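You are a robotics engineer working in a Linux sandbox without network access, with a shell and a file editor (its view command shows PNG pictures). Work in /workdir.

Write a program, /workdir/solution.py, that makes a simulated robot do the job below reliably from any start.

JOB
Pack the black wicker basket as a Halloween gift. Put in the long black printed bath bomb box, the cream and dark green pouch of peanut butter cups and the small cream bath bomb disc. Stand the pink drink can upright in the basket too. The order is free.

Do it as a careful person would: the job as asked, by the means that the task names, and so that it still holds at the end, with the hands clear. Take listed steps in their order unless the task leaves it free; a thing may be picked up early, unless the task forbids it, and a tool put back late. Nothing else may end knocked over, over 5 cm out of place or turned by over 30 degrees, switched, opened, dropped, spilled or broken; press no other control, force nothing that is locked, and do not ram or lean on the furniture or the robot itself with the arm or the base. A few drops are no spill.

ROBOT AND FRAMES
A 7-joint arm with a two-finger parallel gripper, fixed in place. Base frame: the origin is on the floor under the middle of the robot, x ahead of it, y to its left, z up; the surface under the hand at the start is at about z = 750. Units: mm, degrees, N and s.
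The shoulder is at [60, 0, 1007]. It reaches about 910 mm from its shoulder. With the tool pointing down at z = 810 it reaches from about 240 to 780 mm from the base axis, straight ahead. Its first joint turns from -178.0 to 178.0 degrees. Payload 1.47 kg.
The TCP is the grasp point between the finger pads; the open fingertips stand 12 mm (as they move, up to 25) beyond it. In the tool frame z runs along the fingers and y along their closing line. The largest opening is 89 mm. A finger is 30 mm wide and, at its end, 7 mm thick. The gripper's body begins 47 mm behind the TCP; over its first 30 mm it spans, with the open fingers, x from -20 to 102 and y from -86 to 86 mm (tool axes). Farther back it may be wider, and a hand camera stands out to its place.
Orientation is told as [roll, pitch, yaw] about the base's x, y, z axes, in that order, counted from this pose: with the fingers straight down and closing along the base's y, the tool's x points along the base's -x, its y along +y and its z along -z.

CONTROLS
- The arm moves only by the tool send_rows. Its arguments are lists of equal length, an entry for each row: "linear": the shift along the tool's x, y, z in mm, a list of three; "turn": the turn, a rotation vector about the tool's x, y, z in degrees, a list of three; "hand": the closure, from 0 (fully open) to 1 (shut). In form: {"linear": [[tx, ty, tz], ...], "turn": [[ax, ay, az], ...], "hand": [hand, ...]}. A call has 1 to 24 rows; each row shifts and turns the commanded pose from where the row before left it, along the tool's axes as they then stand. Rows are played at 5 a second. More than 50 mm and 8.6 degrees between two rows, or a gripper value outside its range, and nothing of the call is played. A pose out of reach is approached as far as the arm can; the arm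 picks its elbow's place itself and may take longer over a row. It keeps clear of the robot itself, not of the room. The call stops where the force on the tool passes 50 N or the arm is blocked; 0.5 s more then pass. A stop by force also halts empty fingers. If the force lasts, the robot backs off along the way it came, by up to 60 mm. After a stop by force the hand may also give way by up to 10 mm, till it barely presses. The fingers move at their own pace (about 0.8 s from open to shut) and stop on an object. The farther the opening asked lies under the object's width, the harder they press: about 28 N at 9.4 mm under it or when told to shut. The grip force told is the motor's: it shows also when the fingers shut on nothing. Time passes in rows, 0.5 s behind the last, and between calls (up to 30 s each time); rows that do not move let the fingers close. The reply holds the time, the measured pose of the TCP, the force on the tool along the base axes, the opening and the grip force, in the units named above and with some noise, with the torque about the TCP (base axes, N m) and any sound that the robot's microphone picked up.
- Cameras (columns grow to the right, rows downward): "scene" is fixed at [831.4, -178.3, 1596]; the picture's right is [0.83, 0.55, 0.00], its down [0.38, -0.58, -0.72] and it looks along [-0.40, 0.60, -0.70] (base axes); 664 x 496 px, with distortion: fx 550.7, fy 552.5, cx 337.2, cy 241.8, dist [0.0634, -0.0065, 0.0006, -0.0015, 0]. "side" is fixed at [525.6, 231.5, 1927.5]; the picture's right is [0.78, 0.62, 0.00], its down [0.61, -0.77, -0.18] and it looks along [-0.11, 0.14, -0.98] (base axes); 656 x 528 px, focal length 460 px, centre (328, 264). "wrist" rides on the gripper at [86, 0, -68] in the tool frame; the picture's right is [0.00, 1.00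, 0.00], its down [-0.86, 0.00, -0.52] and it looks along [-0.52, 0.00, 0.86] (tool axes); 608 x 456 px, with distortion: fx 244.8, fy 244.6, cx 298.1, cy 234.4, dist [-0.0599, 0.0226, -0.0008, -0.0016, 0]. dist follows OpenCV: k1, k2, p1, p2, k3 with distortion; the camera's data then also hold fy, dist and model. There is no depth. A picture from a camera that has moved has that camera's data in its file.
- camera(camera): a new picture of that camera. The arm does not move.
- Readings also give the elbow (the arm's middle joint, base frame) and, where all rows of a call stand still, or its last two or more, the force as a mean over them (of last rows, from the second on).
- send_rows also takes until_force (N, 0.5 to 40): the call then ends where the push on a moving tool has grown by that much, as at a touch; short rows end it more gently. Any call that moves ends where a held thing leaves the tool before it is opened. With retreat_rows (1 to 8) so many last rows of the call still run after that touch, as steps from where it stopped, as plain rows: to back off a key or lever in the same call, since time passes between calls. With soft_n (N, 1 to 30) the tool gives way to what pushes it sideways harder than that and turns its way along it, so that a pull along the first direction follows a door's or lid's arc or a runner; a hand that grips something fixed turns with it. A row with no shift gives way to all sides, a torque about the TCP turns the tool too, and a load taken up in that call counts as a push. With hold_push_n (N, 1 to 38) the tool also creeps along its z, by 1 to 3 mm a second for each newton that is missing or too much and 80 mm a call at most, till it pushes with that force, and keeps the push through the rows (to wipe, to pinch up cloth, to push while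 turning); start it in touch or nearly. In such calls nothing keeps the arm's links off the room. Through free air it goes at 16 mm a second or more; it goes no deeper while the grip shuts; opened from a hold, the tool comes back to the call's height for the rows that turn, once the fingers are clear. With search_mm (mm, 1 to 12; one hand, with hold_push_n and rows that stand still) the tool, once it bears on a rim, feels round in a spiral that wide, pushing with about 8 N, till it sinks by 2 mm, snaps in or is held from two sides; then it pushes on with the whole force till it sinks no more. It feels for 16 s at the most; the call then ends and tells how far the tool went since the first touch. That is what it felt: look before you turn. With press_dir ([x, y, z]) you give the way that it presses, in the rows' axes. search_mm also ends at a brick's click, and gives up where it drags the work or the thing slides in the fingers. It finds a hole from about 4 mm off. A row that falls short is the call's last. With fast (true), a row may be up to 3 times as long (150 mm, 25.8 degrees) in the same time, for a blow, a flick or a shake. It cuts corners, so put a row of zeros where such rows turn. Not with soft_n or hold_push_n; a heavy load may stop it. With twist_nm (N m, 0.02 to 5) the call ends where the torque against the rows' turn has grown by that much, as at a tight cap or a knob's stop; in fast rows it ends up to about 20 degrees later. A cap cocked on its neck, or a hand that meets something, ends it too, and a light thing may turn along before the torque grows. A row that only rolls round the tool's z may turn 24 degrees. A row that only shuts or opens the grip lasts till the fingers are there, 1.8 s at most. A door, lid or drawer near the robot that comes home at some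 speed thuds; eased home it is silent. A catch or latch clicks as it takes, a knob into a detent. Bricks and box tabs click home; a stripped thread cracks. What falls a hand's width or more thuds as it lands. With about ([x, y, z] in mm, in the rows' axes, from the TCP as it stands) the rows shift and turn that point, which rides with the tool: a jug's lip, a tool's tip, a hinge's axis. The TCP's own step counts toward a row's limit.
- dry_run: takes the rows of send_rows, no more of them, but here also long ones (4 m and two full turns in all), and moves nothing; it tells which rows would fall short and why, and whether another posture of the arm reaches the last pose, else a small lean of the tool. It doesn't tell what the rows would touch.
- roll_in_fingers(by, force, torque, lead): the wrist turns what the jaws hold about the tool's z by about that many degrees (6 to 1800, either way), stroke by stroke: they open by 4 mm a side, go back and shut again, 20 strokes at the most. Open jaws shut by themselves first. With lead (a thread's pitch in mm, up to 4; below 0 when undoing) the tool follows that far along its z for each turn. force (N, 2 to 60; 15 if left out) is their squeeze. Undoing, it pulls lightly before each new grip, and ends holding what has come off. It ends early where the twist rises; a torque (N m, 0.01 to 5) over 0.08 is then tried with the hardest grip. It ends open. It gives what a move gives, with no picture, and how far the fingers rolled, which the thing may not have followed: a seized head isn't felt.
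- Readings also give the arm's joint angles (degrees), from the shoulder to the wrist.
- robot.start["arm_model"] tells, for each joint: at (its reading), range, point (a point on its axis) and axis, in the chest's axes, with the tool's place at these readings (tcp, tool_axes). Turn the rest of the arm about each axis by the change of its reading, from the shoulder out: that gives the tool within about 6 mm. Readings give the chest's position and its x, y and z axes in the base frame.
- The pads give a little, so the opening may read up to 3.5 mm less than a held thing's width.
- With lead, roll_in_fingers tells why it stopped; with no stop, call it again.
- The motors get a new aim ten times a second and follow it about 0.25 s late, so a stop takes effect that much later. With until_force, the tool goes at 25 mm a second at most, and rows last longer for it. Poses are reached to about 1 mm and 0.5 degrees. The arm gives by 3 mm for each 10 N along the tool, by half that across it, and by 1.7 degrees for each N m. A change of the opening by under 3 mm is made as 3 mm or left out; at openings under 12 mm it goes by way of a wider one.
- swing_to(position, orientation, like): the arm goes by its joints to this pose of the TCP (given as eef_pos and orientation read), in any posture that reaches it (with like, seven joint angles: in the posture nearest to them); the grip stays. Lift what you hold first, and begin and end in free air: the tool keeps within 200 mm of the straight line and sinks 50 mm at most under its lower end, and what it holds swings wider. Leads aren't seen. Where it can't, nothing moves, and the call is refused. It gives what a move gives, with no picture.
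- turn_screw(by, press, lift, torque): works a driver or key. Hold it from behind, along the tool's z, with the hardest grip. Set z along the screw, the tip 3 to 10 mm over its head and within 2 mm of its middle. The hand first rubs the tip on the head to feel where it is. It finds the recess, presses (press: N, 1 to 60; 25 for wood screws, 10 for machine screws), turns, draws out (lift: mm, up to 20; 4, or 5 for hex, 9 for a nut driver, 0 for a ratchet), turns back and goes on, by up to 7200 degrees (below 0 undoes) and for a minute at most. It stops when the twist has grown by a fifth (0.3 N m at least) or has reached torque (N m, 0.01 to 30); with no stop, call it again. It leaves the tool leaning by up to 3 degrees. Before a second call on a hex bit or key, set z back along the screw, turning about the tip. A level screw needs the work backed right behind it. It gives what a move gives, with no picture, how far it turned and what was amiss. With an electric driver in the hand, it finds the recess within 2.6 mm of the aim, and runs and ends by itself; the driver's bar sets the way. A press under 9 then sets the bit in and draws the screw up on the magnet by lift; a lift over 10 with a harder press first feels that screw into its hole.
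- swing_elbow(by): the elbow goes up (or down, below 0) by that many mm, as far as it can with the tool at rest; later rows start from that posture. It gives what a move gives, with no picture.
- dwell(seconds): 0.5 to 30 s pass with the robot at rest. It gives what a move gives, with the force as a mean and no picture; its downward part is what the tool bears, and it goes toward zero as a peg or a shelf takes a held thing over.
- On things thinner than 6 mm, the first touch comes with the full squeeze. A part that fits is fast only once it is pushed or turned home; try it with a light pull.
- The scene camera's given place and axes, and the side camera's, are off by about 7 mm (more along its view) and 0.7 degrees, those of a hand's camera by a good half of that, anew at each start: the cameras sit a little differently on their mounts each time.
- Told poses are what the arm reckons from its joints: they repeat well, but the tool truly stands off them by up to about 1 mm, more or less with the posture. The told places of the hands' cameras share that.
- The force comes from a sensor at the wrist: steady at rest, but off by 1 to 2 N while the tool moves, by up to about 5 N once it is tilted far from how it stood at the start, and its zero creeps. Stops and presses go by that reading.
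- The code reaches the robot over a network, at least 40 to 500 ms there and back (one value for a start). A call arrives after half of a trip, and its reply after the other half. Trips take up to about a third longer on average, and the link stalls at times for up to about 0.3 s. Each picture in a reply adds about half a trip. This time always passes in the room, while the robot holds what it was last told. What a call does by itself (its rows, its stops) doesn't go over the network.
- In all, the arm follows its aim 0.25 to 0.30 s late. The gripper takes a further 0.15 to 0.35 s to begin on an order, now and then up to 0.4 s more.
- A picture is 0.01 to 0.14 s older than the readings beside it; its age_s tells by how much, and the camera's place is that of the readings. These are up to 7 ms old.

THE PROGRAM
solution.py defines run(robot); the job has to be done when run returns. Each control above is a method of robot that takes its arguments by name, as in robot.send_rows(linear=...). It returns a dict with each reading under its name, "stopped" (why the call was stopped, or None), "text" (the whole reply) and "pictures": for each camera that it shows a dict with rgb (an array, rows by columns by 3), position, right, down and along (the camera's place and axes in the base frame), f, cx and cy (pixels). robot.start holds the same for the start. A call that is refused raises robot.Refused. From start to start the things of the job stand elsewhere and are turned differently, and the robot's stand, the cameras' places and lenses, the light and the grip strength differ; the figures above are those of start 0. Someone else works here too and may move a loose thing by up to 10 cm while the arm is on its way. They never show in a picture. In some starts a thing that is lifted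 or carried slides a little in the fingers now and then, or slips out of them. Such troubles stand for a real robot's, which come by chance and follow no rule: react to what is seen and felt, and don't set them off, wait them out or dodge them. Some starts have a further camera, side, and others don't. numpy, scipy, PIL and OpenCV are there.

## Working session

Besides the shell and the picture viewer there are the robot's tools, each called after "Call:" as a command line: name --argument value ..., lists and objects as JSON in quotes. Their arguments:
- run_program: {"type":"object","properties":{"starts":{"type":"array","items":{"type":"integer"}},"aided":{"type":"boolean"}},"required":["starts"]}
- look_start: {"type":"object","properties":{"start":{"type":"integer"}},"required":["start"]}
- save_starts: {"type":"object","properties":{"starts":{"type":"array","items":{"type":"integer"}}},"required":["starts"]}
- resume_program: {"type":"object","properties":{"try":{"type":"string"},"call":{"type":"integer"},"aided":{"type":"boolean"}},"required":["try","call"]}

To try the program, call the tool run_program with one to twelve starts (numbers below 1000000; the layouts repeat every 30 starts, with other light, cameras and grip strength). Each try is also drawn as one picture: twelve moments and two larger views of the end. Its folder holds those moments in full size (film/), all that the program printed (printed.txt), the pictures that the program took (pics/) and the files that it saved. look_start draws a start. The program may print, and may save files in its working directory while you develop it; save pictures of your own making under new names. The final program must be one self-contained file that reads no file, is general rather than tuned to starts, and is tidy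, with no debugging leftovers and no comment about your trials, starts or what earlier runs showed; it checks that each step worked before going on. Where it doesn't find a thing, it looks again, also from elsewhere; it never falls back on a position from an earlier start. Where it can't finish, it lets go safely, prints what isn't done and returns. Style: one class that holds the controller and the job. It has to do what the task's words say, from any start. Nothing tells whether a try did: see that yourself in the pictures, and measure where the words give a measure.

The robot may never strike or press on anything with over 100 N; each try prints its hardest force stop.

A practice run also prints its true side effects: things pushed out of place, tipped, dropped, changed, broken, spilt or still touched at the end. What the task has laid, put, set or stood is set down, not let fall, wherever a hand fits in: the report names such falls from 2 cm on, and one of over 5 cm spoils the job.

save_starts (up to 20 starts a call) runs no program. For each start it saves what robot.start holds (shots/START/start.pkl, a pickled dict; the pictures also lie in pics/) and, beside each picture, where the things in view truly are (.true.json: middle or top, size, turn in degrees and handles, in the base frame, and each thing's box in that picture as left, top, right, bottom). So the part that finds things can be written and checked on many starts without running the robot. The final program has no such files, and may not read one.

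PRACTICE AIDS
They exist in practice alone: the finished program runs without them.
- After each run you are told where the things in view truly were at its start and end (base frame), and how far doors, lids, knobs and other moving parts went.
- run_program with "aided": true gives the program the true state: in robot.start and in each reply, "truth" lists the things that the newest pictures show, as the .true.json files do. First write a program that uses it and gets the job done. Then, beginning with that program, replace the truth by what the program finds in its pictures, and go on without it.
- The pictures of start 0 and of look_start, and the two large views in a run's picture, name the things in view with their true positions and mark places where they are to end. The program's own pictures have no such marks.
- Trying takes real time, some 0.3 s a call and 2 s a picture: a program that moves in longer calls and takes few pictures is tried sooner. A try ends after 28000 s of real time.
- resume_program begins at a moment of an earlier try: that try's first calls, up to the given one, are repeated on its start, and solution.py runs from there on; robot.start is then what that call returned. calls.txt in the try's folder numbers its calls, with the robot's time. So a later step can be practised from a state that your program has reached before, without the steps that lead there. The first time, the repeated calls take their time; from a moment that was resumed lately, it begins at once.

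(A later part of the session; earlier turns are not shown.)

```bash
cd /workdir && grep -vE "unmoved|LOW|refit 2|basket" runs/029_start9/log.txt | cut -c1-190
```

```text
[26 629s] find pouch s in [ 334. -327.] y204 q0.94-0.35 bare0.00 px10861 green0.05 ERR [8.5 3.3] yaw None tilt None z 851.0 belief 0.59 next 0.27 standing [874.  286.5]
[26 629s] shade 1 146 70.0
[26 629s] shade -1 146 113.5
[26 629s] refit 10 can l [ 765. -224.] y326 q0.76-0.03 bare0.10 px17196 pink0.29 ERR [-1.1  1.7] yaw -90 tilt 90 z 783.0 shift 0 turn 0
[26 629s] find can l [ 765. -224.] y146 q0.76-0.03 bare0.10 px17201 pink0.29 ERR [ 1.1 -1.7] yaw -90 tilt 90 z 783.0 belief 0.41 next 0.13 standing [ 109. -236.]
[26 629s] find disc s in [ 291. -398.] y16 q0.92-0.20 bare0.00 px315 ERR [   69.7 -1359.1] yaw 44 tilt 0 z 23.0 belief 0.72 next 0.21 lying [ 288. -394.]
[26 629s] find box l [ 509. -334.] y39 q0.94-0.02 bare0.04 px31162 ERR [-0.1  6.3] yaw 0 tilt 90 z 768.0 belief 0.60 next 0.37 standing [ 272.7 -344.4]
[26 629s] PLAN tip 180 57.0 [-0.1  0.1 -1. ]
[30 646s] refit 1 box l [ 511. -337.] y40 q0.98-0.03 bare0.03 px24620 ERR [-0.1  2.3] yaw 1 tilt 90 z 768.0 shift 4 turn 0
[32 652s] refit 1 box l [ 512. -338.] y40 q0.98-0.04 bare0.02 px37555 ERR [-0.1  1.3] yaw 1 tilt 90 z 768.0 shift 1 turn 0
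[33 657s] STOP send_rows  row 14: FORCE [510.7, -418.0, 811.0] [-0.9, 0.7, 0.9] open 24.5
[35 661s] PRINT Setback: the bath bomb box had to be tipped up first.
[64 718s] shade 1 146 69.0
[64 718s] shade -1 146 114.0
[64 718s] refit 10 can l [ 766. -226.] y326 q0.75-0.11 bare0.11 px16432 pink0.26 ERR [0.5 0.9] yaw -90 tilt 90 z 783.0 shift 1 turn 0
[64 718s] find can l [ 765. -225.] y146 q0.75-0.11 bare0.11 px16444 pink0.26 ERR [ 0.5 -0.9] yaw -90 tilt 90 z 783.0 belief 0.64 next 0.16 standing [ 758. -222.]
[64 718s] find box s [ 545. -381.] y33 q0.71-0.04 bare0.14 px40618 ERR [-1.7  5.9] yaw 0 tilt 0 z 804.0 belief 0.79 next 0.39 standing [ 280.7 -355.9]
[64 718s] PLAN uv [ -2.8 -21.8] box standing in s tilt 0 lean 0 w 36 room 23.0 cost 7 25 j [-38.  36.  -0.  89.   0.  55. -71.] 1s
[68 730s] refit 1 box s [ 556. -380.] y33 q0.88-0.05 bare0.03 px23324 ERR [8.3 0.9] yaw 0 tilt 0 z 804.0 shift 11 turn 0
[70 734s] refit 1 box s [ 556. -380.] y33 q0.89-0.07 bare0.04 px41211 ERR [8.3 0.9] yaw 0 tilt 0 z 804.0 shift 10 turn 0
[72 738s] last box s [ 548. -385.] y33 q0.82-0.07 bare0.06 px98727 ERR [-1.7  0.9] yaw 0 tilt 0 z 804.0
[74 741s] open_to 0 tcp [ 548.6 -385.   831.4] open 35.3 gf 27 j [-38.  37.   0.  87.  -0.  56. -71.] | at [549.0, -385.0, 804.0] tilt 0 slide [0.4 0.2 1.4]
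[78 751s] load 0.5 1086.3
[78 751s] lower tcp [ 334.5 -217.5 1086.3] open 35.3 gf 27 j [-37. -25.  -1. 121.  -0.  83. -74.] | at [336.0, -217.0, 1059.0] tilt 0 slide [1.3 0.4 1.3]
[80 764s] STOP send_rows  row 18: FORCE [335.0, -217.8, 837.5] [-0.9, 0.8, 0.2] open 35.3
[81 766s] open_to 50 tcp [ 335.  -217.8  837.5] open 50.4 gf 0 j [-37. -10.  -2. 152.  -0.  38. -74.] | at [336.0, -217.0, 810.0] tilt 0 slide [ 1.2 -0.   1.5]
[88 783s] PLAN uv [-259.1  268.2] can lying TABLE l tilt 10 lean 0 w 66 room 98.0 cost 207 238 j [-17.  62.  -0.  54.  -4.  54.  19.] 2s
[92 794s] refit 1 can l [ 765. -226.] y327 q0.89-0.09 bare0.04 px14515 pink0.23 ERR [-0.5 -0.1] yaw -89 tilt 90 z 783.0 shift 1 turn 1
[94 798s] refit 1 can l [ 764. -225.] y327 q0.85-0.06 bare0.05 px24703 pink0.22 ERR [-1.5 -0.1] yaw -89 tilt 90 z 783.0 shift 1 turn 0
[96 802s] last can l [ 765. -226.] y327 q0.68-0.00 bare0.11 px48495 pink0.24 ERR [-0.5 -0.1] yaw -89 tilt 90 z 783.0
[98 806s] open_to 0 tcp [ 764.8 -225.5  785.2] open 66.1 gf 27 j [-17.  62.  -0.  55.  -3.  53.  18.] | at [765.0, -226.0, 783.0] tilt 90 slide [0.4 0.3 0.3]
[100 812s] STOP send_rows  row 17: the held thing left the tool [720.7, -237.8, 842.3] [-1.2, 1.0, 0.5] open 0.0
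[100 812s] PRINT Setback: stopped in row 17: the held thing left the tool; the commanded pose is now the measured one.
[129 871s] shade 1 80 71.0
[129 871s] shade -1 80 117.0
[129 871s] refit 10 can l [ 736. -234.] y260 q0.75-0.03 bare0.12 px17611 pink0.38 ERR [-1.1  0.4] yaw 89 tilt 90 z 783.0 shift 1 turn 0
[129 871s] find can l [ 736. -233.] y80 q0.75-0.03 bare0.11 px17609 pink0.38 ERR [ 2.1 -0.4] yaw 89 tilt 90 z 783.0 belief 0.72 next 0.29 standing [ 729. -231.]
[129 871s] PLAN uv [-258.1  267.1] can lying TABLE l tilt 5 lean 0 w 66 room 74.0 cost 211 236 j [-18.  65.  -0.  46.  -5.  68.  84.] 2s
[133 884s] refit 1 can l [ 734. -238.] y262 q0.89-0.12 bare0.06 px15116 pink0.31 ERR [ 2.9 -0.7] yaw -89 tilt 90 z 783.0 shift 4 turn 2
[135 888s] refit 1 can l [ 734. -234.] y262 q0.81-0.01 bare0.10 px24407 pink0.29 ERR [-1.1 -0.7] yaw -89 tilt 90 z 783.0 shift 4 turn 0
[137 892s] last can l [ 734. -238.] y262 q0.49-0.00 bare0.24 px49317 pink0.32 ERR [ 2.9 -0.7] yaw -89 tilt 90 z 783.0
[139 896s] open_to 0 tcp [ 733.8 -237.4  786.2] open 64.8 gf 26 j [-17.  64.  -2.  48.  -3.  67.  82.] | at [734.0, -235.0, 783.0] tilt 90 slide [-2.5  0.2  1. ]
[142 902s] load 3.1 840.2
[142 902s] lower tcp [ 720.1 -241.2  840.2] open 64.8 gf 27 j [-16.  61.  -6.  45.   0.  76. 101.] | at [721.0, -239.0, 837.0] tilt 90 slide [-2.4  0.3  1. ]
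[144 909s] STOP send_rows  row 23: FORCE [719.5, -241.8, 786.0] [-1.1, 1.0, -1.8] open 64.8
[145 910s] open_to 80 tcp [ 719.7 -241.8  786.2] open 80.5 gf 0 j [-17.  63.  -3.  50.  -3.  68. 102.] | at [721.0, -240.0, 783.0] tilt 90 slide [-2.3 -0.2  1. ]
[146 912s] PRINT Setback: the drink can had to be set down for another grip.
[174 967s] shade 1 60 71.0
[174 967s] shade -1 60 118.0
[174 967s] refit 10 can l [ 721. -240.] y240 q0.69-0.04 bare0.14 px16443 pink0.34 ERR [ 0.  -0.4] yaw -90 tilt 90 z 783.0 shift 1 turn 0
[174 967s] find can l [ 721. -239.] y60 q0.69-0.04 bare0.14 px16400 pink0.34 ERR [1.  0.4] yaw -90 tilt 90 z 783.0 belief 0.66 next 0.22 standing [ 716. -236.]
[174 967s] PLAN uv [-259.4  267.3] can lying TABLE s tilt 40 lean 0 w 66 room 55.0 cost 44 51 j [ -33.   63.   -0.   56.   43.   70. -112.] 2s
[178 979s] refit 1 can l [ 721. -242.] y241 q0.89-0.04 bare0.06 px14092 pink0.29 ERR [2.  0.6] yaw -89 tilt 90 z 783.0 shift 2 turn 1
[180 983s] refit 1 can l [ 722. -239.] y241 q0.86-0.01 bare0.06 px25537 pink0.28 ERR [-1.   0.6] yaw -89 tilt 90 z 783.0 shift 3 turn 0
[182 986s] last can l [ 721. -242.] y241 q0.85-0.04 bare0.05 px55709 pink0.19 ERR [2.  0.6] yaw -89 tilt 90 z 783.0
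[184 990s] open_to 0 tcp [ 709.5 -260.7  784.2] open 65.1 gf 27 j [ -34.   65.    2.   53.   40.   71. -112.] | at [721.0, -240.0, 783.0] tilt 90 slide [1.8 0.1 0.4]
[188 1002s] load 4.3 885.2
[188 1002s] lower tcp [ 721.6 -256.1  885.2] open 65.1 gf 26 j [ 20.  52. -44.  83. -23.  40. -90.] | at [721.0, -255.0, 866.0] tilt 40 slide [-0.1 -0.5 -4.2]
[190 1009s] STOP send_rows  row 23: FORCE [720.6, -256.9, 832.3] [-1.2, 0.9, -3.3] open 65.1
[191 1010s] open_to 80 tcp [ 720.6 -256.9  832.5] open 79.4 gf 0 j [ 19.  57. -43.  83. -23.  37. -86.] | at [727.0, -301.0, 783.0] tilt 90 slide [-6.1 -0.9 50.2]
[192 1012s] PRINT Setback: the drink can had to be set down for another grip.
[220 1068s] shade 1 99 71.0
[220 1068s] shade -1 99 121.0
[220 1068s] refit 10 can l [ 728. -298.] y279 q0.73-0.06 bare0.12 px16190 pink0.34 ERR [-2.8  1.2] yaw 89 tilt 90 z 783.0 shift 1 turn 0
[220 1068s] find can l [ 728. -297.] y99 q0.73-0.06 bare0.12 px16230 pink0.34 ERR [ 3.8 -1.2] yaw 89 tilt 90 z 783.0 belief 0.66 next 0.18 standing [ 725. -297.]
[220 1068s] PLAN uv [-215.6  281.3] can lying TABLE l tilt 10 lean 0 w 66 room 93.0 cost 211 240 j [-22.  65.  -0.  48. -10.  62.  63.] 2s
[224 1083s] refit 1 can l [ 728. -303.] y282 q0.86-0.10 bare0.05 px14894 pink0.25 ERR [2.2 0.1] yaw -88 tilt 90 z 783.0 shift 5 turn 3
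[226 1087s] refit 1 can l [ 727. -300.] y280 q0.82-0.06 bare0.07 px24911 pink0.26 ERR [-0.8  0.1] yaw -90 tilt 90 z 783.0 shift 3 turn -2
[228 1090s] last can l [ 728. -303.] y282 q0.62-0.08 bare0.17 px48641 pink0.29 ERR [2.2 0.1] yaw -88 tilt 90 z 783.0
[230 1094s] open_to 0 tcp [ 728.  -303.   785.6] open 65.1 gf 26 j [-21.  65.  -3.  49.  -6.  61.  59.] | at [727.0, -300.0, 783.0] tilt 90 slide [-3.2  0.4  0. ]
[233 1101s] load 3.5 839.9
[233 1101s] lower tcp [ 699.4 -281.4  839.9] open 65.1 gf 27 j [-17.  59.  -8.  49.  -3.  74. 100.] | at [701.0, -279.0, 837.0] tilt 90 slide [-3.  -0.2  0.4]
[235 1107s] STOP send_rows  row 23: FORCE [699.7, -281.2, 785.5] [-1.0, 0.9, -2.3] open 65.1
[236 1109s] open_to 80 tcp [ 699.8 -281.3  785.7] open 80.5 gf 0 j [-17.  62.  -8.  51.  -3.  68. 100.] | at [701.0, -279.0, 783.0] tilt 90 slide [-2.7  0.1  0.2]
[237 1111s] PRINT Setback: the drink can had to be set down for another grip.
[265 1166s] shade 1 59 71.5
[265 1166s] shade -1 59 114.0
[265 1166s] refit 10 can l [ 701. -278.] y239 q0.69-0.04 bare0.14 px16924 pink0.35 ERR [-1.1 -0.9] yaw 89 tilt 90 z 783.0 shift 0 turn 0
[265 1166s] find can l [ 701. -278.] y59 q0.69-0.04 bare0.14 px16904 pink0.35 ERR [1.1 0.9] yaw 89 tilt 90 z 783.0 belief 0.65 next 0.22 standing [ 698. -273.]
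[265 1166s] PLAN uv [-201.7  296.5] can lying TABLE s tilt 35 lean 0 w 66 room 65.0 cost 42 56 j [ -36.   63.   -0.   56.   37.   70. -110.] 2s
[269 1178s] refit 1 can l [ 701. -280.] y242 q0.87-0.07 bare0.06 px14776 pink0.29 ERR [0.9 0.8] yaw -88 tilt 90 z 783.0 shift 3 turn 3
[271 1182s] refit 1 can l [ 702. -279.] y240 q0.86-0.01 bare0.07 px26477 pink0.27 ERR [-0.1  0.8] yaw -90 tilt 90 z 783.0 shift 1 turn -2
[273 1186s] last can l [ 701. -280.] y242 q0.81-0.02 bare0.06 px56924 pink0.20 ERR [0.9 0.8] yaw -88 tilt 90 z 783.0
[275 1190s] open_to 0 tcp [ 691.1 -299.8  785.5] open 65.1 gf 27 j [ -37.   66.    4.   49.   32.   73. -110.] | at [702.0, -279.0, 783.0] tilt 90 slide [ 1.  -0.1  1.1]
[279 1203s] load 4.1 885.5
[279 1203s] lower tcp [ 700.2 -300.   885.5] open 65.1 gf 26 j [ 20.  52. -48.  89. -29.  33. -85.] | at [700.0, -298.0, 867.0] tilt 42 slide [-0.6  0.1 -5.2]
[281 1210s] STOP send_rows  row 24: FORCE [699.5, -299.7, 827.8] [-1.2, 0.9, -3.5] open 65.1
[282 1211s] open_to 80 tcp [ 699.5 -299.8  827.9] open 79.4 gf 0 j [ 19.  58. -47.  88. -30.  30. -80.] | at [706.0, -339.0, 783.0] tilt 90 slide [-2.8 -0.3 44. ]
[283 1213s] PRINT Setback: the drink can had to be set down for another grip.
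[311 1270s] shade 1 99 69.0
[311 1270s] shade -1 99 118.0
[311 1270s] refit 10 can l [ 707. -337.] y280 q0.74-0.05 bare0.12 px16119 pink0.34 ERR [-1.6  1. ] yaw -90 tilt 90 z 783.0 shift 0 turn 1
[311 1270s] find can l [ 707. -337.] y99 q0.73-0.05 bare0.12 px16134 pink0.34 ERR [ 1.7 -1. ] yaw 89 tilt 90 z 783.0 belief 0.68 next 0.18 standing [ 702. -334.]
[311 1270s] PLAN uv [-171.4  295.5] can lying TABLE l tilt 10 lean 0 w 66 room 98.0 cost 211 241 j [-25.  63.  -0.  52.  -9.  60.  59.] 2s
[315 1284s] refit 1 can l [ 706. -340.] y282 q0.88-0.12 bare0.05 px14839 pink0.26 ERR [ 1.4 -0.1] yaw -88 tilt 90 z 783.0 shift 3 turn 2
[317 1288s] refit 1 can l [ 706. -340.] y280 q0.83-0.08 bare0.07 px25232 pink0.26 ERR [ 1.4 -0. ] yaw -90 tilt 90 z 783.0 shift 0 turn -2
[319 1291s] last can l [ 706. -340.] y282 q0.67-0.06 bare0.15 px48129 pink0.29 ERR [ 1.4 -0.1] yaw -88 tilt 90 z 783.0
[321 1295s] open_to 0 tcp [ 706.5 -341.3  785.3] open 64.8 gf 27 j [-26.  63.  -0.  52.  -9.  59.  57.] | at [706.0, -339.0, 783.0] tilt 90 slide [-2.4 -0.  -0.1]
[324 1303s] load 3.7 840.5
[324 1303s] lower tcp [ 674.4 -320.1  840.5] open 64.8 gf 27 j [-20.  62. -11.  43.   1.  79. 114.] | at [676.0, -319.0, 838.0] tilt 90 slide [-2.  -0.2  0.2]
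[326 1309s] STOP send_rows  row 23: FORCE [678.7, -321.2, 785.5] [-1.3, 1.3, -2.1] open 64.8
[327 1311s] open_to 80 tcp [ 678.7 -321.3  785.5] open 80.5 gf 0 j [-20.  67. -11.  43.   1.  75. 115.] | at [680.0, -320.0, 783.0] tilt 90 slide [-1.9  0.2  0.2]
[328 1313s] PRINT Setback: the drink can had to be set down for another grip.
[357 1370s] shade 1 39 73.0
[357 1370s] shade -1 39 115.0
[357 1370s] refit 10 can l [ 682. -318.] y219 q0.57-0.04 bare0.19 px18048 pink0.33 ERR [-2.6 -0.7] yaw 89 tilt 90 z 783.0 shift 0 turn 0
[357 1370s] find can l [ 682. -318.] y39 q0.57-0.04 bare0.19 px18085 pink0.32 ERR [2.6 0.7] yaw 89 tilt 90 z 783.0 belief 0.53 next 0.19 standing [ 676. -317.]
[357 1370s] PLAN uv [-174.1  297.4] can lying TABLE s tilt 35 lean 0 w 66 room 59.0 cost 41 48 j [ -38.   52.   -0.   76.   44.   53. -104.] 2s
[361 1382s] refit 1 can l [ 679. -321.] y221 q0.86-0.06 bare0.07 px14769 pink0.29 ERR [1.4 0.2] yaw -89 tilt 90 z 783.0 shift 4 turn 2
[363 1386s] refit 1 can l [ 680. -320.] y220 q0.84-0.01 bare0.07 px26448 pink0.27 ERR [0.4 0.2] yaw -90 tilt 90 z 783.0 shift 1 turn -1
[365 1390s] last can l [ 679. -321.] y221 q0.83-0.03 bare0.06 px57253 pink0.20 ERR [1.4 0.2] yaw -89 tilt 90 z 783.0
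[367 1393s] open_to 0 tcp [ 662.7 -335.4  784.9] open 65.1 gf 26 j [ -41.   53.    4.   74.   40.   54. -104.] | at [680.0, -320.0, 783.0] tilt 90 slide [ 1.  -0.3  0.6]
[371 1406s] load 4.5 885.1
[371 1406s] lower tcp [ 681.6 -320.   885.1] open 65.1 gf 26 j [ 10.  56. -37.  71. -29.  59. -78.] | at [682.0, -319.0, 867.0] tilt 39 slide [-1.5  0.1 -4.7]
[373 1413s] STOP send_rows  row 24: FORCE [682.3, -319.5, 828.7] [-1.8, 1.5, -3.5] open 65.1
[374 1415s] open_to 80 tcp [ 682.  -319.5  829. ] open 79.4 gf 0 j [  8.  62. -36.  69. -29.  57. -74.] | at [675.0, -366.0, 783.0] tilt 90 slide [-6.3  1.5 50.6]
[375 1417s] PRINT Setback: the drink can had to be set down for another grip.
[403 1471s] shade 1 80 70.0
[403 1471s] shade -1 80 117.0
[403 1471s] refit 10 can l [ 675. -364.] y260 q0.73-0.05 bare0.12 px16564 pink0.36 ERR [-2.2 -0.4] yaw 90 tilt 90 z 783.0 shift 0 turn 0
[403 1471s] find can l [ 675. -364.] y80 q0.73-0.05 bare0.12 px16531 pink0.36 ERR [2.2 0.4] yaw 90 tilt 90 z 783.0 belief 0.68 next 0.19 standing [ 670. -361.]
[403 1471s] PLAN uv [-130.5  309. ] can lying TABLE l tilt 5 lean 0 w 66 room 98.0 cost 210 236 j [-29.  63.  -0.  49.  -5.  66.  73.] 2s
[407 1485s] refit 1 can l [ 675. -367.] y262 q0.89-0.13 bare0.06 px14658 pink0.31 ERR [ 0.8 -0.4] yaw -88 tilt 90 z 783.0 shift 3 turn 2
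[409 1489s] refit 1 can l [ 674. -365.] y261 q0.84-0.08 bare0.09 px24517 pink0.30 ERR [-1.2 -1.3] yaw -89 tilt 90 z 783.0 shift 2 turn -1
[411 1493s] last can l [ 675. -367.] y262 q0.54-0.02 bare0.22 px49378 pink0.32 ERR [ 0.8 -0.4] yaw -88 tilt 90 z 783.0
[413 1497s] open_to 0 tcp [ 674.3 -366.7  785.4] open 64.8 gf 26 j [-29.  64.  -1.  48.  -4.  66.  70.] | at [674.0, -366.0, 783.0] tilt 90 slide [-0.7  0.4  0.3]
[416 1503s] load 3.7 839.4
[416 1503s] lower tcp [ 659.2 -359.7  839.4] open 64.8 gf 27 j [-26.  60.  -9.  46.   3.  76. 109.] | at [660.0, -359.0, 837.0] tilt 90 slide [-1.1  0.   0.3]
[418 1510s] STOP send_rows  row 23: FORCE [658.9, -360.6, 785.3] [-0.6, 1.5, -2.3] open 64.8
[419 1512s] open_to 80 tcp [ 658.9 -360.6  785.4] open 80.5 gf 0 j [-26.  63.  -9.  51.   4.  68. 109.] | at [660.0, -360.0, 783.0] tilt 90 slide [-1.2 -0.2  0.3]
[420 1514s] PRINT Setback: the drink can had to be set down for another grip.
[448 1568s] shade 1 39 75.0
[448 1568s] shade -1 39 115.0
[448 1568s] refit 10 can l [ 660. -359.] y219 q0.59-0.03 bare0.18 px16881 pink0.31 ERR [-0.6 -0.7] yaw -90 tilt 90 z 783.0 shift 1 turn 0
[448 1568s] find can l [ 661. -358.] y39 q0.58-0.03 bare0.18 px16927 pink0.31 ERR [1.6 0.7] yaw -90 tilt 90 z 783.0 belief 0.54 next 0.17 standing [ 657. -356.]
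[448 1568s] PLAN uv [-132.4  309. ] can lying TABLE s tilt 35 lean 0 w 66 room 70.0 cost 41 48 j [ -42.   54.   -0.   72.   42.   56. -105.] 1s
[452 1580s] refit 1 can l [ 660. -360.] y220 q0.87-0.06 bare0.07 px14649 pink0.29 ERR [0.4 0.3] yaw -89 tilt 90 z 783.0 shift 1 turn 1
[454 1584s] refit 1 can l [ 661. -360.] y219 q0.85-0.02 bare0.07 px26529 pink0.27 ERR [-0.6  0.3] yaw -90 tilt 90 z 783.0 shift 1 turn -1
[456 1588s] last can l [ 660. -360.] y220 q0.83-0.03 bare0.06 px57028 pink0.20 ERR [0.4 0.3] yaw -89 tilt 90 z 783.0
[458 1591s] open_to 0 tcp [ 643.  -375.   785.2] open 65.1 gf 26 j [ -44.   55.    3.   70.   39.   57. -105.] | at [660.0, -361.0, 783.0] tilt 90 slide [-0.1  0.2  0.2]
[462 1604s] load 4.7 885.2
[462 1604s] lower tcp [ 661.3 -356.7  885.2] open 65.1 gf 26 j [  8.  54. -39.  76. -30.  54. -78.] | at [661.0, -356.0, 868.0] tilt 38 slide [-2.4 -0.5 -4.9]
[464 1611s] STOP send_rows  row 24: FORCE [661.3, -357.0, 828.6] [-1.5, 2.2, -3.2] open 65.1
[465 1613s] open_to 80 tcp [ 660.8 -356.7  828.7] open 79.4 gf 0 j [  7.  60. -38.  75. -30.  51. -74.] | at [654.0, -400.0, 783.0] tilt 90 slide [-4.7  0.6 47.9]
[466 1615s] PRINT Setback: the drink can had to be set down for another grip.
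[494 1669s] shade 1 79 67.0
[494 1669s] shade -1 79 112.0
[494 1669s] refit 10 can l [ 655. -399.] y259 q0.67-0.01 bare0.15 px19850 pink0.37 ERR [-0.7  0.6] yaw 89 tilt 90 z 783.0 shift 1 turn 0
[494 1669s] find can l [ 655. -398.] y79 q0.67-0.01 bare0.15 px19857 pink0.37 ERR [ 1.7 -0.6] yaw 89 tilt 90 z 783.0 belief 0.66 next 0.30 standing [ 651. -401.]
[494 1669s] PLAN uv [-89.7 321.5] can lying TABLE l tilt 5 lean 0 w 66 room 98.0 cost 210 235 j [-33.  64.  -0.  49.  -5.  66.  70.] 2s
[498 1683s] refit 1 can l [ 654. -401.] y262 q0.89-0.15 bare0.06 px14745 pink0.30 ERR [ 1.4 -0.3] yaw -88 tilt 90 z 783.0 shift 2 turn 3
[500 1687s] refit 1 can l [ 653. -399.] y260 q0.85-0.09 bare0.09 px24489 pink0.29 ERR [-0.6 -1.2] yaw 90 tilt 90 z 783.0 shift 2 turn -2
[502 1690s] last can l [ 654. -401.] y262 q0.52-0.06 bare0.24 px49757 pink0.31 ERR [ 1.4 -0.3] yaw -88 tilt 90 z 783.0
[504 1694s] open_to 0 tcp [ 653.7 -401.1  784.5] open 64.8 gf 27 j [-32.  64.  -2.  49.  -3.  65.  66.] | at [654.0, -400.0, 783.0] tilt 90 slide [-1.1 -0.1 -0.6]
[507 1701s] load 3.5 839.6
[507 1701s] lower tcp [ 639.8 -398.5  839.6] open 64.8 gf 26 j [-29.  62.  -9.  43.   4.  77. 106.] | at [641.0, -398.0, 838.0] tilt 90 slide [-1.2 -0.4 -0.5]
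[509 1703s] STOP send_rows  row 1: the held thing left the tool [638.4, -398.2, 841.2] [0.1, 1.3, 2.3] open 0.0
[509 1703s] PRINT Setback: stopped in row 1: the held thing left the tool; the commanded pose is now the measured one.
[538 1760s] shade 1 39 73.0
[538 1760s] shade -1 39 113.0
[538 1760s] refit 10 can l [ 631. -408.] y219 q0.64-0.04 bare0.16 px16301 pink0.32 ERR [-0.6  0.3] yaw 89 tilt 90 z 783.0 shift 0 turn 0
[538 1760s] find can l [ 631. -408.] y39 q0.64-0.04 bare0.16 px16273 pink0.32 ERR [ 0.6 -0.3] yaw 89 tilt 90 z 783.0 belief 0.60 next 0.19 standing [ 626. -404.]
[538 1760s] PLAN uv [-86.6 322.5] can lying TABLE s tilt 35 lean 0 w 66 room 85.0 cost 41 50 j [ -47.   57.   -0.   66.   40.   61. -107.] 2s
[542 1772s] refit 1 can l [ 629. -409.] y219 q0.86-0.12 bare0.07 px14753 pink0.29 ERR [1.4 0.3] yaw 89 tilt 90 z 783.0 shift 2 turn 0
[544 1776s] refit 1 can l [ 630. -408.] y219 q0.84-0.04 bare0.07 px26029 pink0.27 ERR [0.4 0.3] yaw 89 tilt 90 z 783.0 shift 1 turn 0
[546 1780s] last can l [ 629. -409.] y219 q0.83-0.00 bare0.06 px57037 pink0.20 ERR [1.4 0.3] yaw 89 tilt 90 z 783.0
[548 1784s] open_to 0 tcp [ 611.4 -423.   785.3] open 65.1 gf 27 j [ -49.   57.    2.   66.   39.   61. -107.] | at [630.0, -408.0, 783.0] tilt 90 slide [1.4 0.  1.3]
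[552 1796s] load 4.8 884.3
[552 1796s] lower tcp [ 639.6 -397.7  884.3] open 65.1 gf 26 j [  5.  54. -41.  79. -30.  49. -80.] | at [640.0, -397.0, 866.0] tilt 39 slide [-1.5  0.2 -4.3]
[554 1803s] STOP send_rows  row 23: FORCE [638.2, -398.3, 829.5] [-0.9, 1.8, -4.0] open 65.1
[555 1805s] open_to 80 tcp [ 638.2 -398.4  829.7] open 79.4 gf 0 j [  4.  59. -40.  78. -30.  46. -76.] | at [631.0, -441.0, 783.0] tilt 90 slide [-3.3  0.5 47.9]
[556 1806s] PRINT Setback: the drink can had to be set down for another grip.
[584 1863s] shade 1 80 69.0
[584 1863s] shade -1 80 113.0
[584 1863s] refit 10 can l [ 631. -440.] y260 q0.68-0.02 bare0.14 px18239 pink0.37 ERR [-0.5 -0. ] yaw 90 tilt 90 z 783.0 shift 1 turn 0
[584 1863s] find can l [ 631. -439.] y80 q0.68-0.02 bare0.14 px18244 pink0.37 ERR [1.5 0. ] yaw 90 tilt 90 z 783.0 belief 0.66 next 0.23 standing [ 628. -441.]
[584 1863s] PLAN uv [-44.4 336.6] can lying TABLE l tilt 5 lean 0 w 66 room 98.0 cost 209 233 j [-36.  65.  -0.  46.  -5.  66.  66.] 1s
[588 1876s] refit 1 can l [ 630. -442.] y261 q0.90-0.13 bare0.06 px14798 pink0.32 ERR [ 1.4 -1.1] yaw -89 tilt 90 z 783.0 shift 2 turn 1
[590 1879s] refit 1 can l [ 630. -441.] y260 q0.85-0.08 bare0.09 px24852 pink0.30 ERR [ 0.5 -1.1] yaw 90 tilt 90 z 783.0 shift 1 turn -1
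[592 1883s] last can l [ 630. -442.] y261 q0.56-0.08 bare0.22 px49269 pink0.33 ERR [ 1.4 -1.1] yaw -89 tilt 90 z 783.0
[594 1887s] open_to 0 tcp [ 629.2 -442.4  785.1] open 65.1 gf 27 j [-36.  65.  -2.  46.  -3.  66.  64.] | at [629.0, -441.0, 783.0] tilt 90 slide [-1.4  0.4 -0. ]
[598 1899s] load 4.0 839.1
[598 1899s] lower tcp [ 616.2 -437.1  839.1] open 65.1 gf 27 j [-49.  65.  26.  41. -18.  78. -93.] | at [615.0, -439.0, 837.0] tilt 90 slide [-2.3 -0.1 -0.1]
[600 1906s] STOP send_rows  row 24: FORCE [619.0, -439.8, 785.5] [-0.2, 0.9, -2.9] open 65.1
[601 1907s] open_to 80 tcp [ 619.1 -439.7  785.7] open 80.5 gf 0 j [-49.  69.  24.  42. -19.  73. -94.] | at [619.0, -442.0, 783.0] tilt 90 slide [-2.1  1.1  0.5]
[602 1909s] PRINT Setback: the drink can had to be set down for another grip.
[630 1964s] shade 1 61 111.0
[630 1964s] shade -1 61 71.0
[630 1964s] find can l [ 620. -440.] y61 q0.64-0.04 bare0.15 px20773 pink0.21 ERR [1.8 0.1] yaw -89 tilt 90 z 783.0 belief 0.61 next 0.35 standing [ 617. -436.]
[630 1964s] PLAN uv [-44.6 337.8] can lying TABLE s tilt 35 lean 0 w 66 room 85.0 cost 41 48 j [-26.  66.  -0.  50. -37.  71. 107.] 1s
[634 1978s] refit 1 can l [ 622. -437.] y59 q0.88-0.09 bare0.06 px14678 pink0.28 ERR [5.8 0.3] yaw 89 tilt 90 z 783.0 shift 4 turn -2
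[636 1982s] refit 1 can l [ 621. -438.] y58 q0.88-0.07 bare0.04 px26218 pink0.26 ERR [4.8 0.4] yaw 88 tilt 90 z 783.0 shift 1 turn -1
[638 1986s] last can l [ 622. -437.] y59 q0.90-0.02 bare0.04 px57676 pink0.21 ERR [5.8 0.3] yaw 89 tilt 90 z 783.0
[640 1989s] open_to 0 tcp [ 633.1 -418.   785.1] open 65.5 gf 27 j [-24.  68.  -4.  45. -33.  73. 107.] | at [619.0, -442.0, 783.0] tilt 90 slide [ 4.8 -0.4  3.4]
[644 2001s] load 3.6 885.0
[644 2001s] lower tcp [ 617.7 -440.9  885. ] open 64.8 gf 26 j [-80.  52.  44.  84.  30.  39.  84.] | at [609.0, -444.0, 865.0] tilt 39 slide [  4.8   0.1 -10.2]
[646 2008s] STOP send_rows  row 22: FORCE [618.4, -440.7, 834.3] [0.8, -0.5, -2.0] open 64.8
[647 2009s] STOP send_rows  row 2: FORCE [618.8, -440.7, 834.3] [0.5, -0.7, -2.2] open 64.8
[648 2011s] open_to 80 tcp [ 619.2 -440.4  834.4] open 79.4 gf 0 j [-79.  58.  44.  84.  31.  36.  79.] | at [653.0, -428.0, 783.0] tilt 90 slide [ 4.9  0.3 44.6]
[649 2013s] PRINT Setback: the drink can had to be set down for another grip.
[651 2019s] PRINT Not packed: drink can
[651 2019s] END real 2709
```

```bash
cd /workdir && wc -l core.py tail.py && cat mk.sh key.sh && sed -n 1,330p core.py
```

```text
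 1202 core.py
   97 tail.py
 1299 total
cat core.py tail.py > solution.py
for d in "$@"; do echo "== $d"; grep -E "MOVED|PRINT|NOTFOUND|SOUND|left the|Error|Trace|PLAN|END" $d/log.txt | cut -c1-170; done
"""Pack the Halloween basket: bath bomb disc, bath bomb box, drink can (upright) and pouch.

The hand's camera surveys the table. Shape models are fitted to the outlines in its pictures,
and everything else on the table becomes a height map. Each thing is then gripped, carried and
set down along a path that is checked for reach and room, and the basket is looked at again.
Lengths are in mm, angles in degrees, forces in N.
"""
import contextlib
import itertools
from collections import Counter
from types import SimpleNamespace as Record

import cv2
import numpy as np
from scipy.optimize import least_squares
from scipy.spatial import ConvexHull
from scipy.spatial.transform import Rotation


# ---------------------------------------------------------------- geometry helpers

def unit(v):
    return v / np.maximum(np.linalg.norm(v, axis=-1, keepdims=True), 1e-9)


def dot(a, b):
    return np.sum(a * b, axis=-1)


def turn(axes, degrees):
    return Rotation.from_euler(axes, degrees, degrees=True).as_matrix()


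def wrap(degrees, period=360):
    return (degrees + period / 2) % period - period / 2


def ramp(x, zero, one):
    return np.clip((x - zero) / (one - zero), 0, 1)


def round_kernel(radius):
    return cv2.getStructuringElement(cv2.MORPH_ELLIPSE, (2 * radius + 1, 2 * radius + 1))


def corners(xs, ys, zs):
    return np.array(list(itertools.product(xs, ys, zs)), float)


def circle(radius, z):
    a = np.radians(np.arange(0, 360, 18))
    return np.c_[radius * np.cos(a), radius * np.sin(a), np.full(len(a), z)]


def rounded_rectangle(half_x, half_y, radius, z):
    a = np.radians([0, 30, 60, 90])
    quarter = np.c_[half_x - radius + radius * np.cos(a), half_y - radius + radius * np.sin(a)]
    return np.array([[sx * x, sy * y, z] for sx in (-1, 1) for sy in (-1, 1) for x, y in quarter])


def lens(half_x, back, front, seam, z):
    """Cross-section of the pouch: two arcs that meet in its side seams."""
    t = np.array([-1, -0.75, -0.4, 0, 0.4, 0.75, 1])
    return np.array([[half_x * s, seam + (y - seam) * (1 - s * s), z] for s in t for y in (back, front)])


def skin(parts, spacing):
    """Points spread over the surfaces of convex parts."""
    points = []
    for part in parts:
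        for a, b, c in part[ConvexHull(part).simplices]:
            n = int(max(np.linalg.norm([b - a, c - a, c - b], axis=1)) / spacing * 2) + 1
            i, j = np.triu_indices(n + 1)
            points.append(a + np.outer(i, b - a) / n + np.outer(n - j, c - a) / n)
    points = np.concatenate(list(parts) + points)
    keep = np.unique(np.round(points / spacing), axis=0, return_index=True)[1]
    return np.concatenate(list(parts) + [points[keep]])


# ---------------------------------------------------------------- the robot

SHOULDER = np.array([60.0, 0.0, 1007.0])
UPPER_ARM, FOREARM = 297.7, 351.2
WRIST_BACK, WRIST_SIDE = 247.0, 76.0   # from the TCP to the middle of the wrist
MAX_SPAN, MIN_SPAN = 641.0, 215.0      # usable distances from shoulder to wrist
HAND_DOWN = np.diag([-1.0, 1.0, -1.0])
FULL_OPENING = 89.0
UP = np.array([0.0, 0.0, 1.0])
HAND_BODY = [
    np.r_[corners((-20, 20), (-52, 52), (-47,)), corners((-36, 36), (-52, 52), (-100, -150))],
    np.r_[circle(50, -150), circle(55, -290)],                    # wrist
    corners((-58, -30), (-20, 20), (-85, -165)),                  # box on the hand's back
    corners((66, 108), (-20, 20), (-100, -48)),                   # camera
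    np.r_[corners((75, 105), (-10, 10), (-100,)), corners((30, 55), (-10, 10), (-160,))],
]


def finger_parts(opening):
    """Convex parts of both fingers and their links, in the tool frame."""
    pad = opening / 2
    joint = -91 + np.sqrt(55**2 - (pad - 9) ** 2)
    parts = []
    for s in (-1, 1):
        tip = corners((-15, 15), (s * pad, s * (pad + 7)), (joint + 61,))
        root = corners((-15, 15), (s * pad, s * (pad + 13)), (joint + 24,))
        knob = corners((-16, 16), (s * (pad + 33),), (joint + 13,))
        knuckle = corners((-16, 16), (s * (pad + 12), s * (pad + 41)), (joint,))
        pivot = corners((-17, 17), (s * 20, s * 52), (-97,))
        parts += [np.r_[tip, root], np.r_[root, knob, knuckle], np.r_[knuckle, pivot]]
    return parts


def posture(pos, rot):
    """Elbow-up joint angles for tool poses, and the wrist's place as seen from the shoulder."""
    x, z = rot[..., 0], rot[..., 2]
    wrist = back = pos - WRIST_BACK * z - SHOULDER
    for _ in range(8):
        span = np.clip(np.linalg.norm(wrist, axis=-1), 60, UPPER_ARM + FOREARM - 0.01)
        swing = np.arctan2(wrist[..., 1], wrist[..., 0])
        rise = np.arctan2(wrist[..., 2], np.hypot(wrist[..., 0], wrist[..., 1]))
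        upper = rise + np.arccos((UPPER_ARM**2 + span**2 - FOREARM**2) / (2 * UPPER_ARM * span))
        lower = rise - np.arccos((FOREARM**2 + span**2 - UPPER_ARM**2) / (2 * FOREARM * span)) - np.radians(12.75)
        fore = np.stack([np.cos(lower) * np.cos(swing), np.cos(lower) * np.sin(swing), np.sin(lower)], -1)
        side = np.stack([-np.sin(swing), np.cos(swing), 0 * swing], -1)
        ahead = unit(np.cross(z, side))
        bend = dot(fore, ahead)[..., None]
        sideways = fore - dot(fore, z)[..., None] * z - bend * ahead
        out = unit(ahead * (bend**2 + 0.02) + sideways * bend)    # damped where the wrist is straight
        wrist = back - WRIST_SIDE * out
    hinge = np.cross(out, z)
    shoulder = np.radians(79.84) - upper
    joints = [swing, shoulder, 0 * swing, np.pi / 2 - shoulder - lower,
              np.arctan2(dot(np.cross(side, hinge), fore), dot(side, hinge)),
              np.arctan2(dot(fore, out), dot(fore, z)),
              np.arctan2(dot(np.cross(out, x), z), dot(out, x))]
    return np.degrees(np.stack(joints, -1)), wrist


def reachable(pos, rot):
    joints, wrist = posture(pos, rot)
    span = np.linalg.norm(wrist, axis=-1)
    return ((span < MAX_SPAN) & (span > MIN_SPAN) & (np.hypot(wrist[..., 0], wrist[..., 1]) > 170)
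            & (wrist[..., 2] > -90) & (abs(joints[..., 0]) < 125) & (abs(joints[..., 4]) < 100)
            & (joints[..., 5] > -15) & (joints[..., 5] < 135) & (abs(joints[..., 6]) < 165))


def drawn_in(pos, rot):
    """The tool positions, moved towards the robot as far as the arm's length needs."""
    pos = np.array(pos, float)
    inward = -unit((pos - SHOULDER) * [1, 1, 0])
    for _ in range(12):
        excess = np.linalg.norm(posture(pos, rot)[1], axis=-1) - (MAX_SPAN - 1)
        if np.all(excess < 0.3):
            break
        pos += inward * np.maximum(excess, 0)[..., None]
    return pos


# ---------------------------------------------------------------- the things

TABLE_Z = 750.0
BASKET_FLOOR_Z = 756.0
RIM_HEIGHT, HANDLE_HEIGHT = 144.0, 193.0
_POUCH_TOP = np.r_[lens(78, -14, 28, -1, 28), lens(82, 14, 19, -3, 97.5)]

# Convex parts of each thing as it stands, about its middle, with x along its length.
SHAPES = {
    "basket": [np.r_[rounded_rectangle(163, 113, 22, -72), rounded_rectangle(184, 134, 22, 64),
                     rounded_rectangle(180, 130, 22, 72)]],
    "disc": [(np.r_[circle(25, -8), circle(25, 8)][:, [0, 2, 1]] - [0, 0, 1.5]).clip([-25, -8, -23.5])],
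    "box": [corners((-126, 126), (-18, 18), (-54, 54))],
    "can": [np.r_[circle(27, -57.5), circle(33, -50), circle(33, 44), circle(27, 57.5)]],
    "pouch": [np.r_[lens(70, -26, 30, 0, -97.5), lens(75, -35, 37, 0, -40), lens(78, -14, 28, -1, 28)],
              _POUCH_TOP[_POUCH_TOP[:, 0] <= 0], _POUCH_TOP[_POUCH_TOP[:, 0] >= 0]],
}
TITLES = {"disc": "bath bomb disc", "box": "bath bomb box", "can": "drink can",
          "pouch": "pouch of peanut butter cups", "basket": "basket"}

# The ways a thing can rest: its turn from standing, its middle's height, the period of its yaw.
RESTS = {
    "basket": {"standing": (np.eye(3), 72, 180)},
    "disc": {"standing": (np.eye(3), 23.5, 180), "lying": (turn("x", 90), 8, 15)},
    "box": {"standing": (np.eye(3), 54, 180), "lying": (turn("x", 90), 18, 180)},
    "can": {"standing": (np.eye(3), 57.5, 15), "lying": (turn("y", 90), 33, 180)},
    "pouch": {"standing": (np.eye(3), 97.5, 360), "lying": (turn("x", 94), 30, 360)},
}


def grip_kind(width, opening, height, top, **choices):
    """A way to grip: the thing's width there, the opening to come with, the TCP's height over the ground,
    and the height that the hand's body has to clear.

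    The choices, in the thing's frame: yaws of the fingers' flat sides, tilts of the hand in that plane, leans
    and skews out of it (which the thing follows as the fingers close), offsets along it, how much higher the
    grip may be, and the rest in which the thing is set down.
    """
    usual = dict(yaws=(0, 180), tilts=range(-40, 41, 5), leans=(0,), skews=(0,), along=(0,), slack=12, ends="standing")
    return Record(width=width, opening=opening, height=height, top=top, **{**usual, **choices})


ANY_YAW, ANY_LEAN = range(0, 360, 15), range(-30, 31, 3)
GRIPS = {
    ("disc", "standing"): [grip_kind(16, 48, 33, 47), grip_kind(50, 76, 31, 47, yaws=(90, 270)),
                           grip_kind(16, 64, 33, 47, skews=(-30, -15, 15, 30))],
    ("disc", "lying"): [grip_kind(50, 76, 26, 16, yaws=ANY_YAW, ends="lying")],
    ("box", "standing"): [grip_kind(36, 76, 80, 108, leans=ANY_LEAN, along=(0, -25, 25))],
    ("can", "standing"): [grip_kind(66, 89, 85, 115, yaws=ANY_YAW)],
    ("can", "lying"): [grip_kind(66, 89, 35, 0, yaws=(0,), tilts=range(35, 61, 5), along=(22,)),
                       grip_kind(66, 89, 35, 66, ends="lying")],
    ("pouch", "standing"): [grip_kind(2, 89, 177, 195, leans=ANY_LEAN, slack=4)],
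}
RAISING_GRIP = np.array([22, 0, 2]), turn("y", 45) @ HAND_DOWN    # on the lying can, from its top end

# The fingertips' way (along, outwards, up) from their touch on the edge of the lying box till it stands.
TIPPING_ARC = np.array([[0, 0, -3.5], [0, 12, -3], [0, 24, -5], [0, 36, -27], [0, 61, -22]])
TIPPING_OPENING = 24

# Where each thing is meant to stand (along and across the basket, turn), in the order of packing.
SLOTS = {"disc": (-85, -48, 0), "box": (0, -19, -9), "can": (-76, 59, 0), "pouch": (66, 49, -9)}

# Viewpoints of the survey: azimuth from the table's middle, radius, height, tilt and roll.
SURVEY = ([(a, 450, 1230, 33, 0) for a in (-60, -20, 20, 60)] + [(a, 660, 1190, 28, 0) for a in (51, 17, -17, -51)]
          + [(-25, 520, 1150, 5, -100), (25, 520, 1150, 5, 100)])

# The map of the table: square cells, rows along y and columns along x.
CELL = 4.0
MAP_ORIGIN = np.array([-500.0, -1100.0])
MAP_SIZE = (425, 550)
MAP_X, MAP_Y = np.meshgrid(MAP_ORIGIN[0] + CELL * np.arange(MAP_SIZE[0]),
                           MAP_ORIGIN[1] + CELL * np.arange(MAP_SIZE[1]))
MAP_RADIUS = np.hypot(MAP_X - SHOULDER[0], MAP_Y - SHOULDER[1])
LEVEL, LEVELS = 6.0, 70       # the room above the table is mapped in layers
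TRAVEL_Z = 1130.0             # the empty hand swings at this height or above
CARRY_GAP = 35.0              # room kept under a carried thing, which may hang lower than planned


def placed(name, rest, xy, yaw, inside=False):
    """A thing resting on the table or on the basket's floor."""
    tipped, height, _ = RESTS[name][rest]
    c, s = np.cos(np.radians(yaw)), np.sin(np.radians(yaw))
    frame = np.array([[c, -s, 0], [s, c, 0], [0, 0, 1]])
    ground = BASKET_FLOOR_Z if inside else TABLE_Z
    return Record(name=name, rest=rest, yaw=yaw, inside=inside, ground=ground, frame=frame,
                  rot=frame @ tipped, pos=np.array([xy[0], xy[1], ground + height]))


def parts_of(thing):
    return [part @ thing.rot.T + thing.pos for part in SHAPES[thing.name]]


def visible_parts(thing):
    """The parts that stand out in a picture: of the black box in the black basket, only its printed top."""
    parts = parts_of(thing)
    if thing.name == "box" and thing.inside:
        return [parts[0][parts[0][:, 2] > thing.pos[2]]]
    return parts


def to_cells(points):
    return np.round((points[..., :2] - MAP_ORIGIN) / CELL).astype(np.int32)


def bearing(point):
    return np.degrees(np.arctan2(point[1] - SHOULDER[1], point[0] - SHOULDER[0]))


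def viewpoint(azimuth, radius, z, tilt, roll=0):
    """A tool pose over the table. Rolled by 0, the camera is on the hand's far side; tilted by 31, it looks down."""
    pos = SHOULDER * [1, 1, 0] + turn("z", azimuth) @ [radius, 0, z]
    return pos, turn("z", azimuth + roll) @ turn("y", -tilt) @ turn("z", 180) @ HAND_DOWN


def upward(pos, rot, z):
    """The path straight up to height z, as far as the arm's length lets it be straight."""
    rises = np.linspace(0, max(z - pos[2], 0), 2 + int(max(z - pos[2], 0) / 25))
    rots = np.tile(rot, (len(rises), 1, 1))
    return drawn_in(pos + np.outer(rises, UP), rots), rots


def across(start, goal, long_way):
    """The path between two tool poses, round the robot; the hand spins the short or the long way."""
    change = goal[1] @ start[1].T
    x, y, z, w = Rotation.from_matrix(change).as_quat()
    spin = wrap(2 * np.degrees(np.arctan2(z, w)))
    tip = Rotation.from_matrix(turn("z", -spin) @ change).as_rotvec()
    spin -= 360 * np.sign(spin) * long_way
    t = np.linspace(0, 1, 2 + int(max(np.linalg.norm(goal[0] - start[0]) / 25, abs(spin) / 6,
                                      np.degrees(np.linalg.norm(tip)) / 3)))
    rots = turn("z", spin * t[:, None]) @ Rotation.from_rotvec(np.outer(t, tip)).as_matrix() @ start[1]
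    ends = [[bearing(p), np.hypot(*(p - SHOULDER)[:2]), p[2]] for p in (start[0], goal[0])]
    azimuth, radius, z = np.linspace(*ends, len(t)).T
    pos = np.c_[radius * np.cos(np.radians(azimuth)), radius * np.sin(np.radians(azimuth)), z] + SHOULDER * [1, 1, 0]
    return drawn_in(pos, rots), rots


def joined(*paths):
    return tuple(np.concatenate(halves) for halves in zip(*paths))


def part_of(path, start, end):
    return path[0][start:end], path[1][start:end]


def backward(path):
    return path[0][::-1], path[1][::-1]


def swept(points, path):
    """Points of the tool frame at each pose of the path."""
    return points @ path[1].transpose(0, 2, 1) + path[0][:, None]


def squeeze(room, wanted):
    """The cost of having less room than wanted."""
    return np.where(room < 1, np.inf, 150 * np.maximum(1 - room / wanted, 0) ** 2)


class Setback(Exception):
    """A step did not go as planned; the scene has to be looked at afresh."""


class BasketPacker:
    def __init__(self, robot):
        self.robot = robot
        self.note(robot.start)
        self.closure = 0.0
        self.mount = None                     # correction of the hand camera's told pose
        self.cloth_colours = {}               # per camera, as last seen
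        self.scene_views = []                 # the table as the survey found it
        self.things = {}
```

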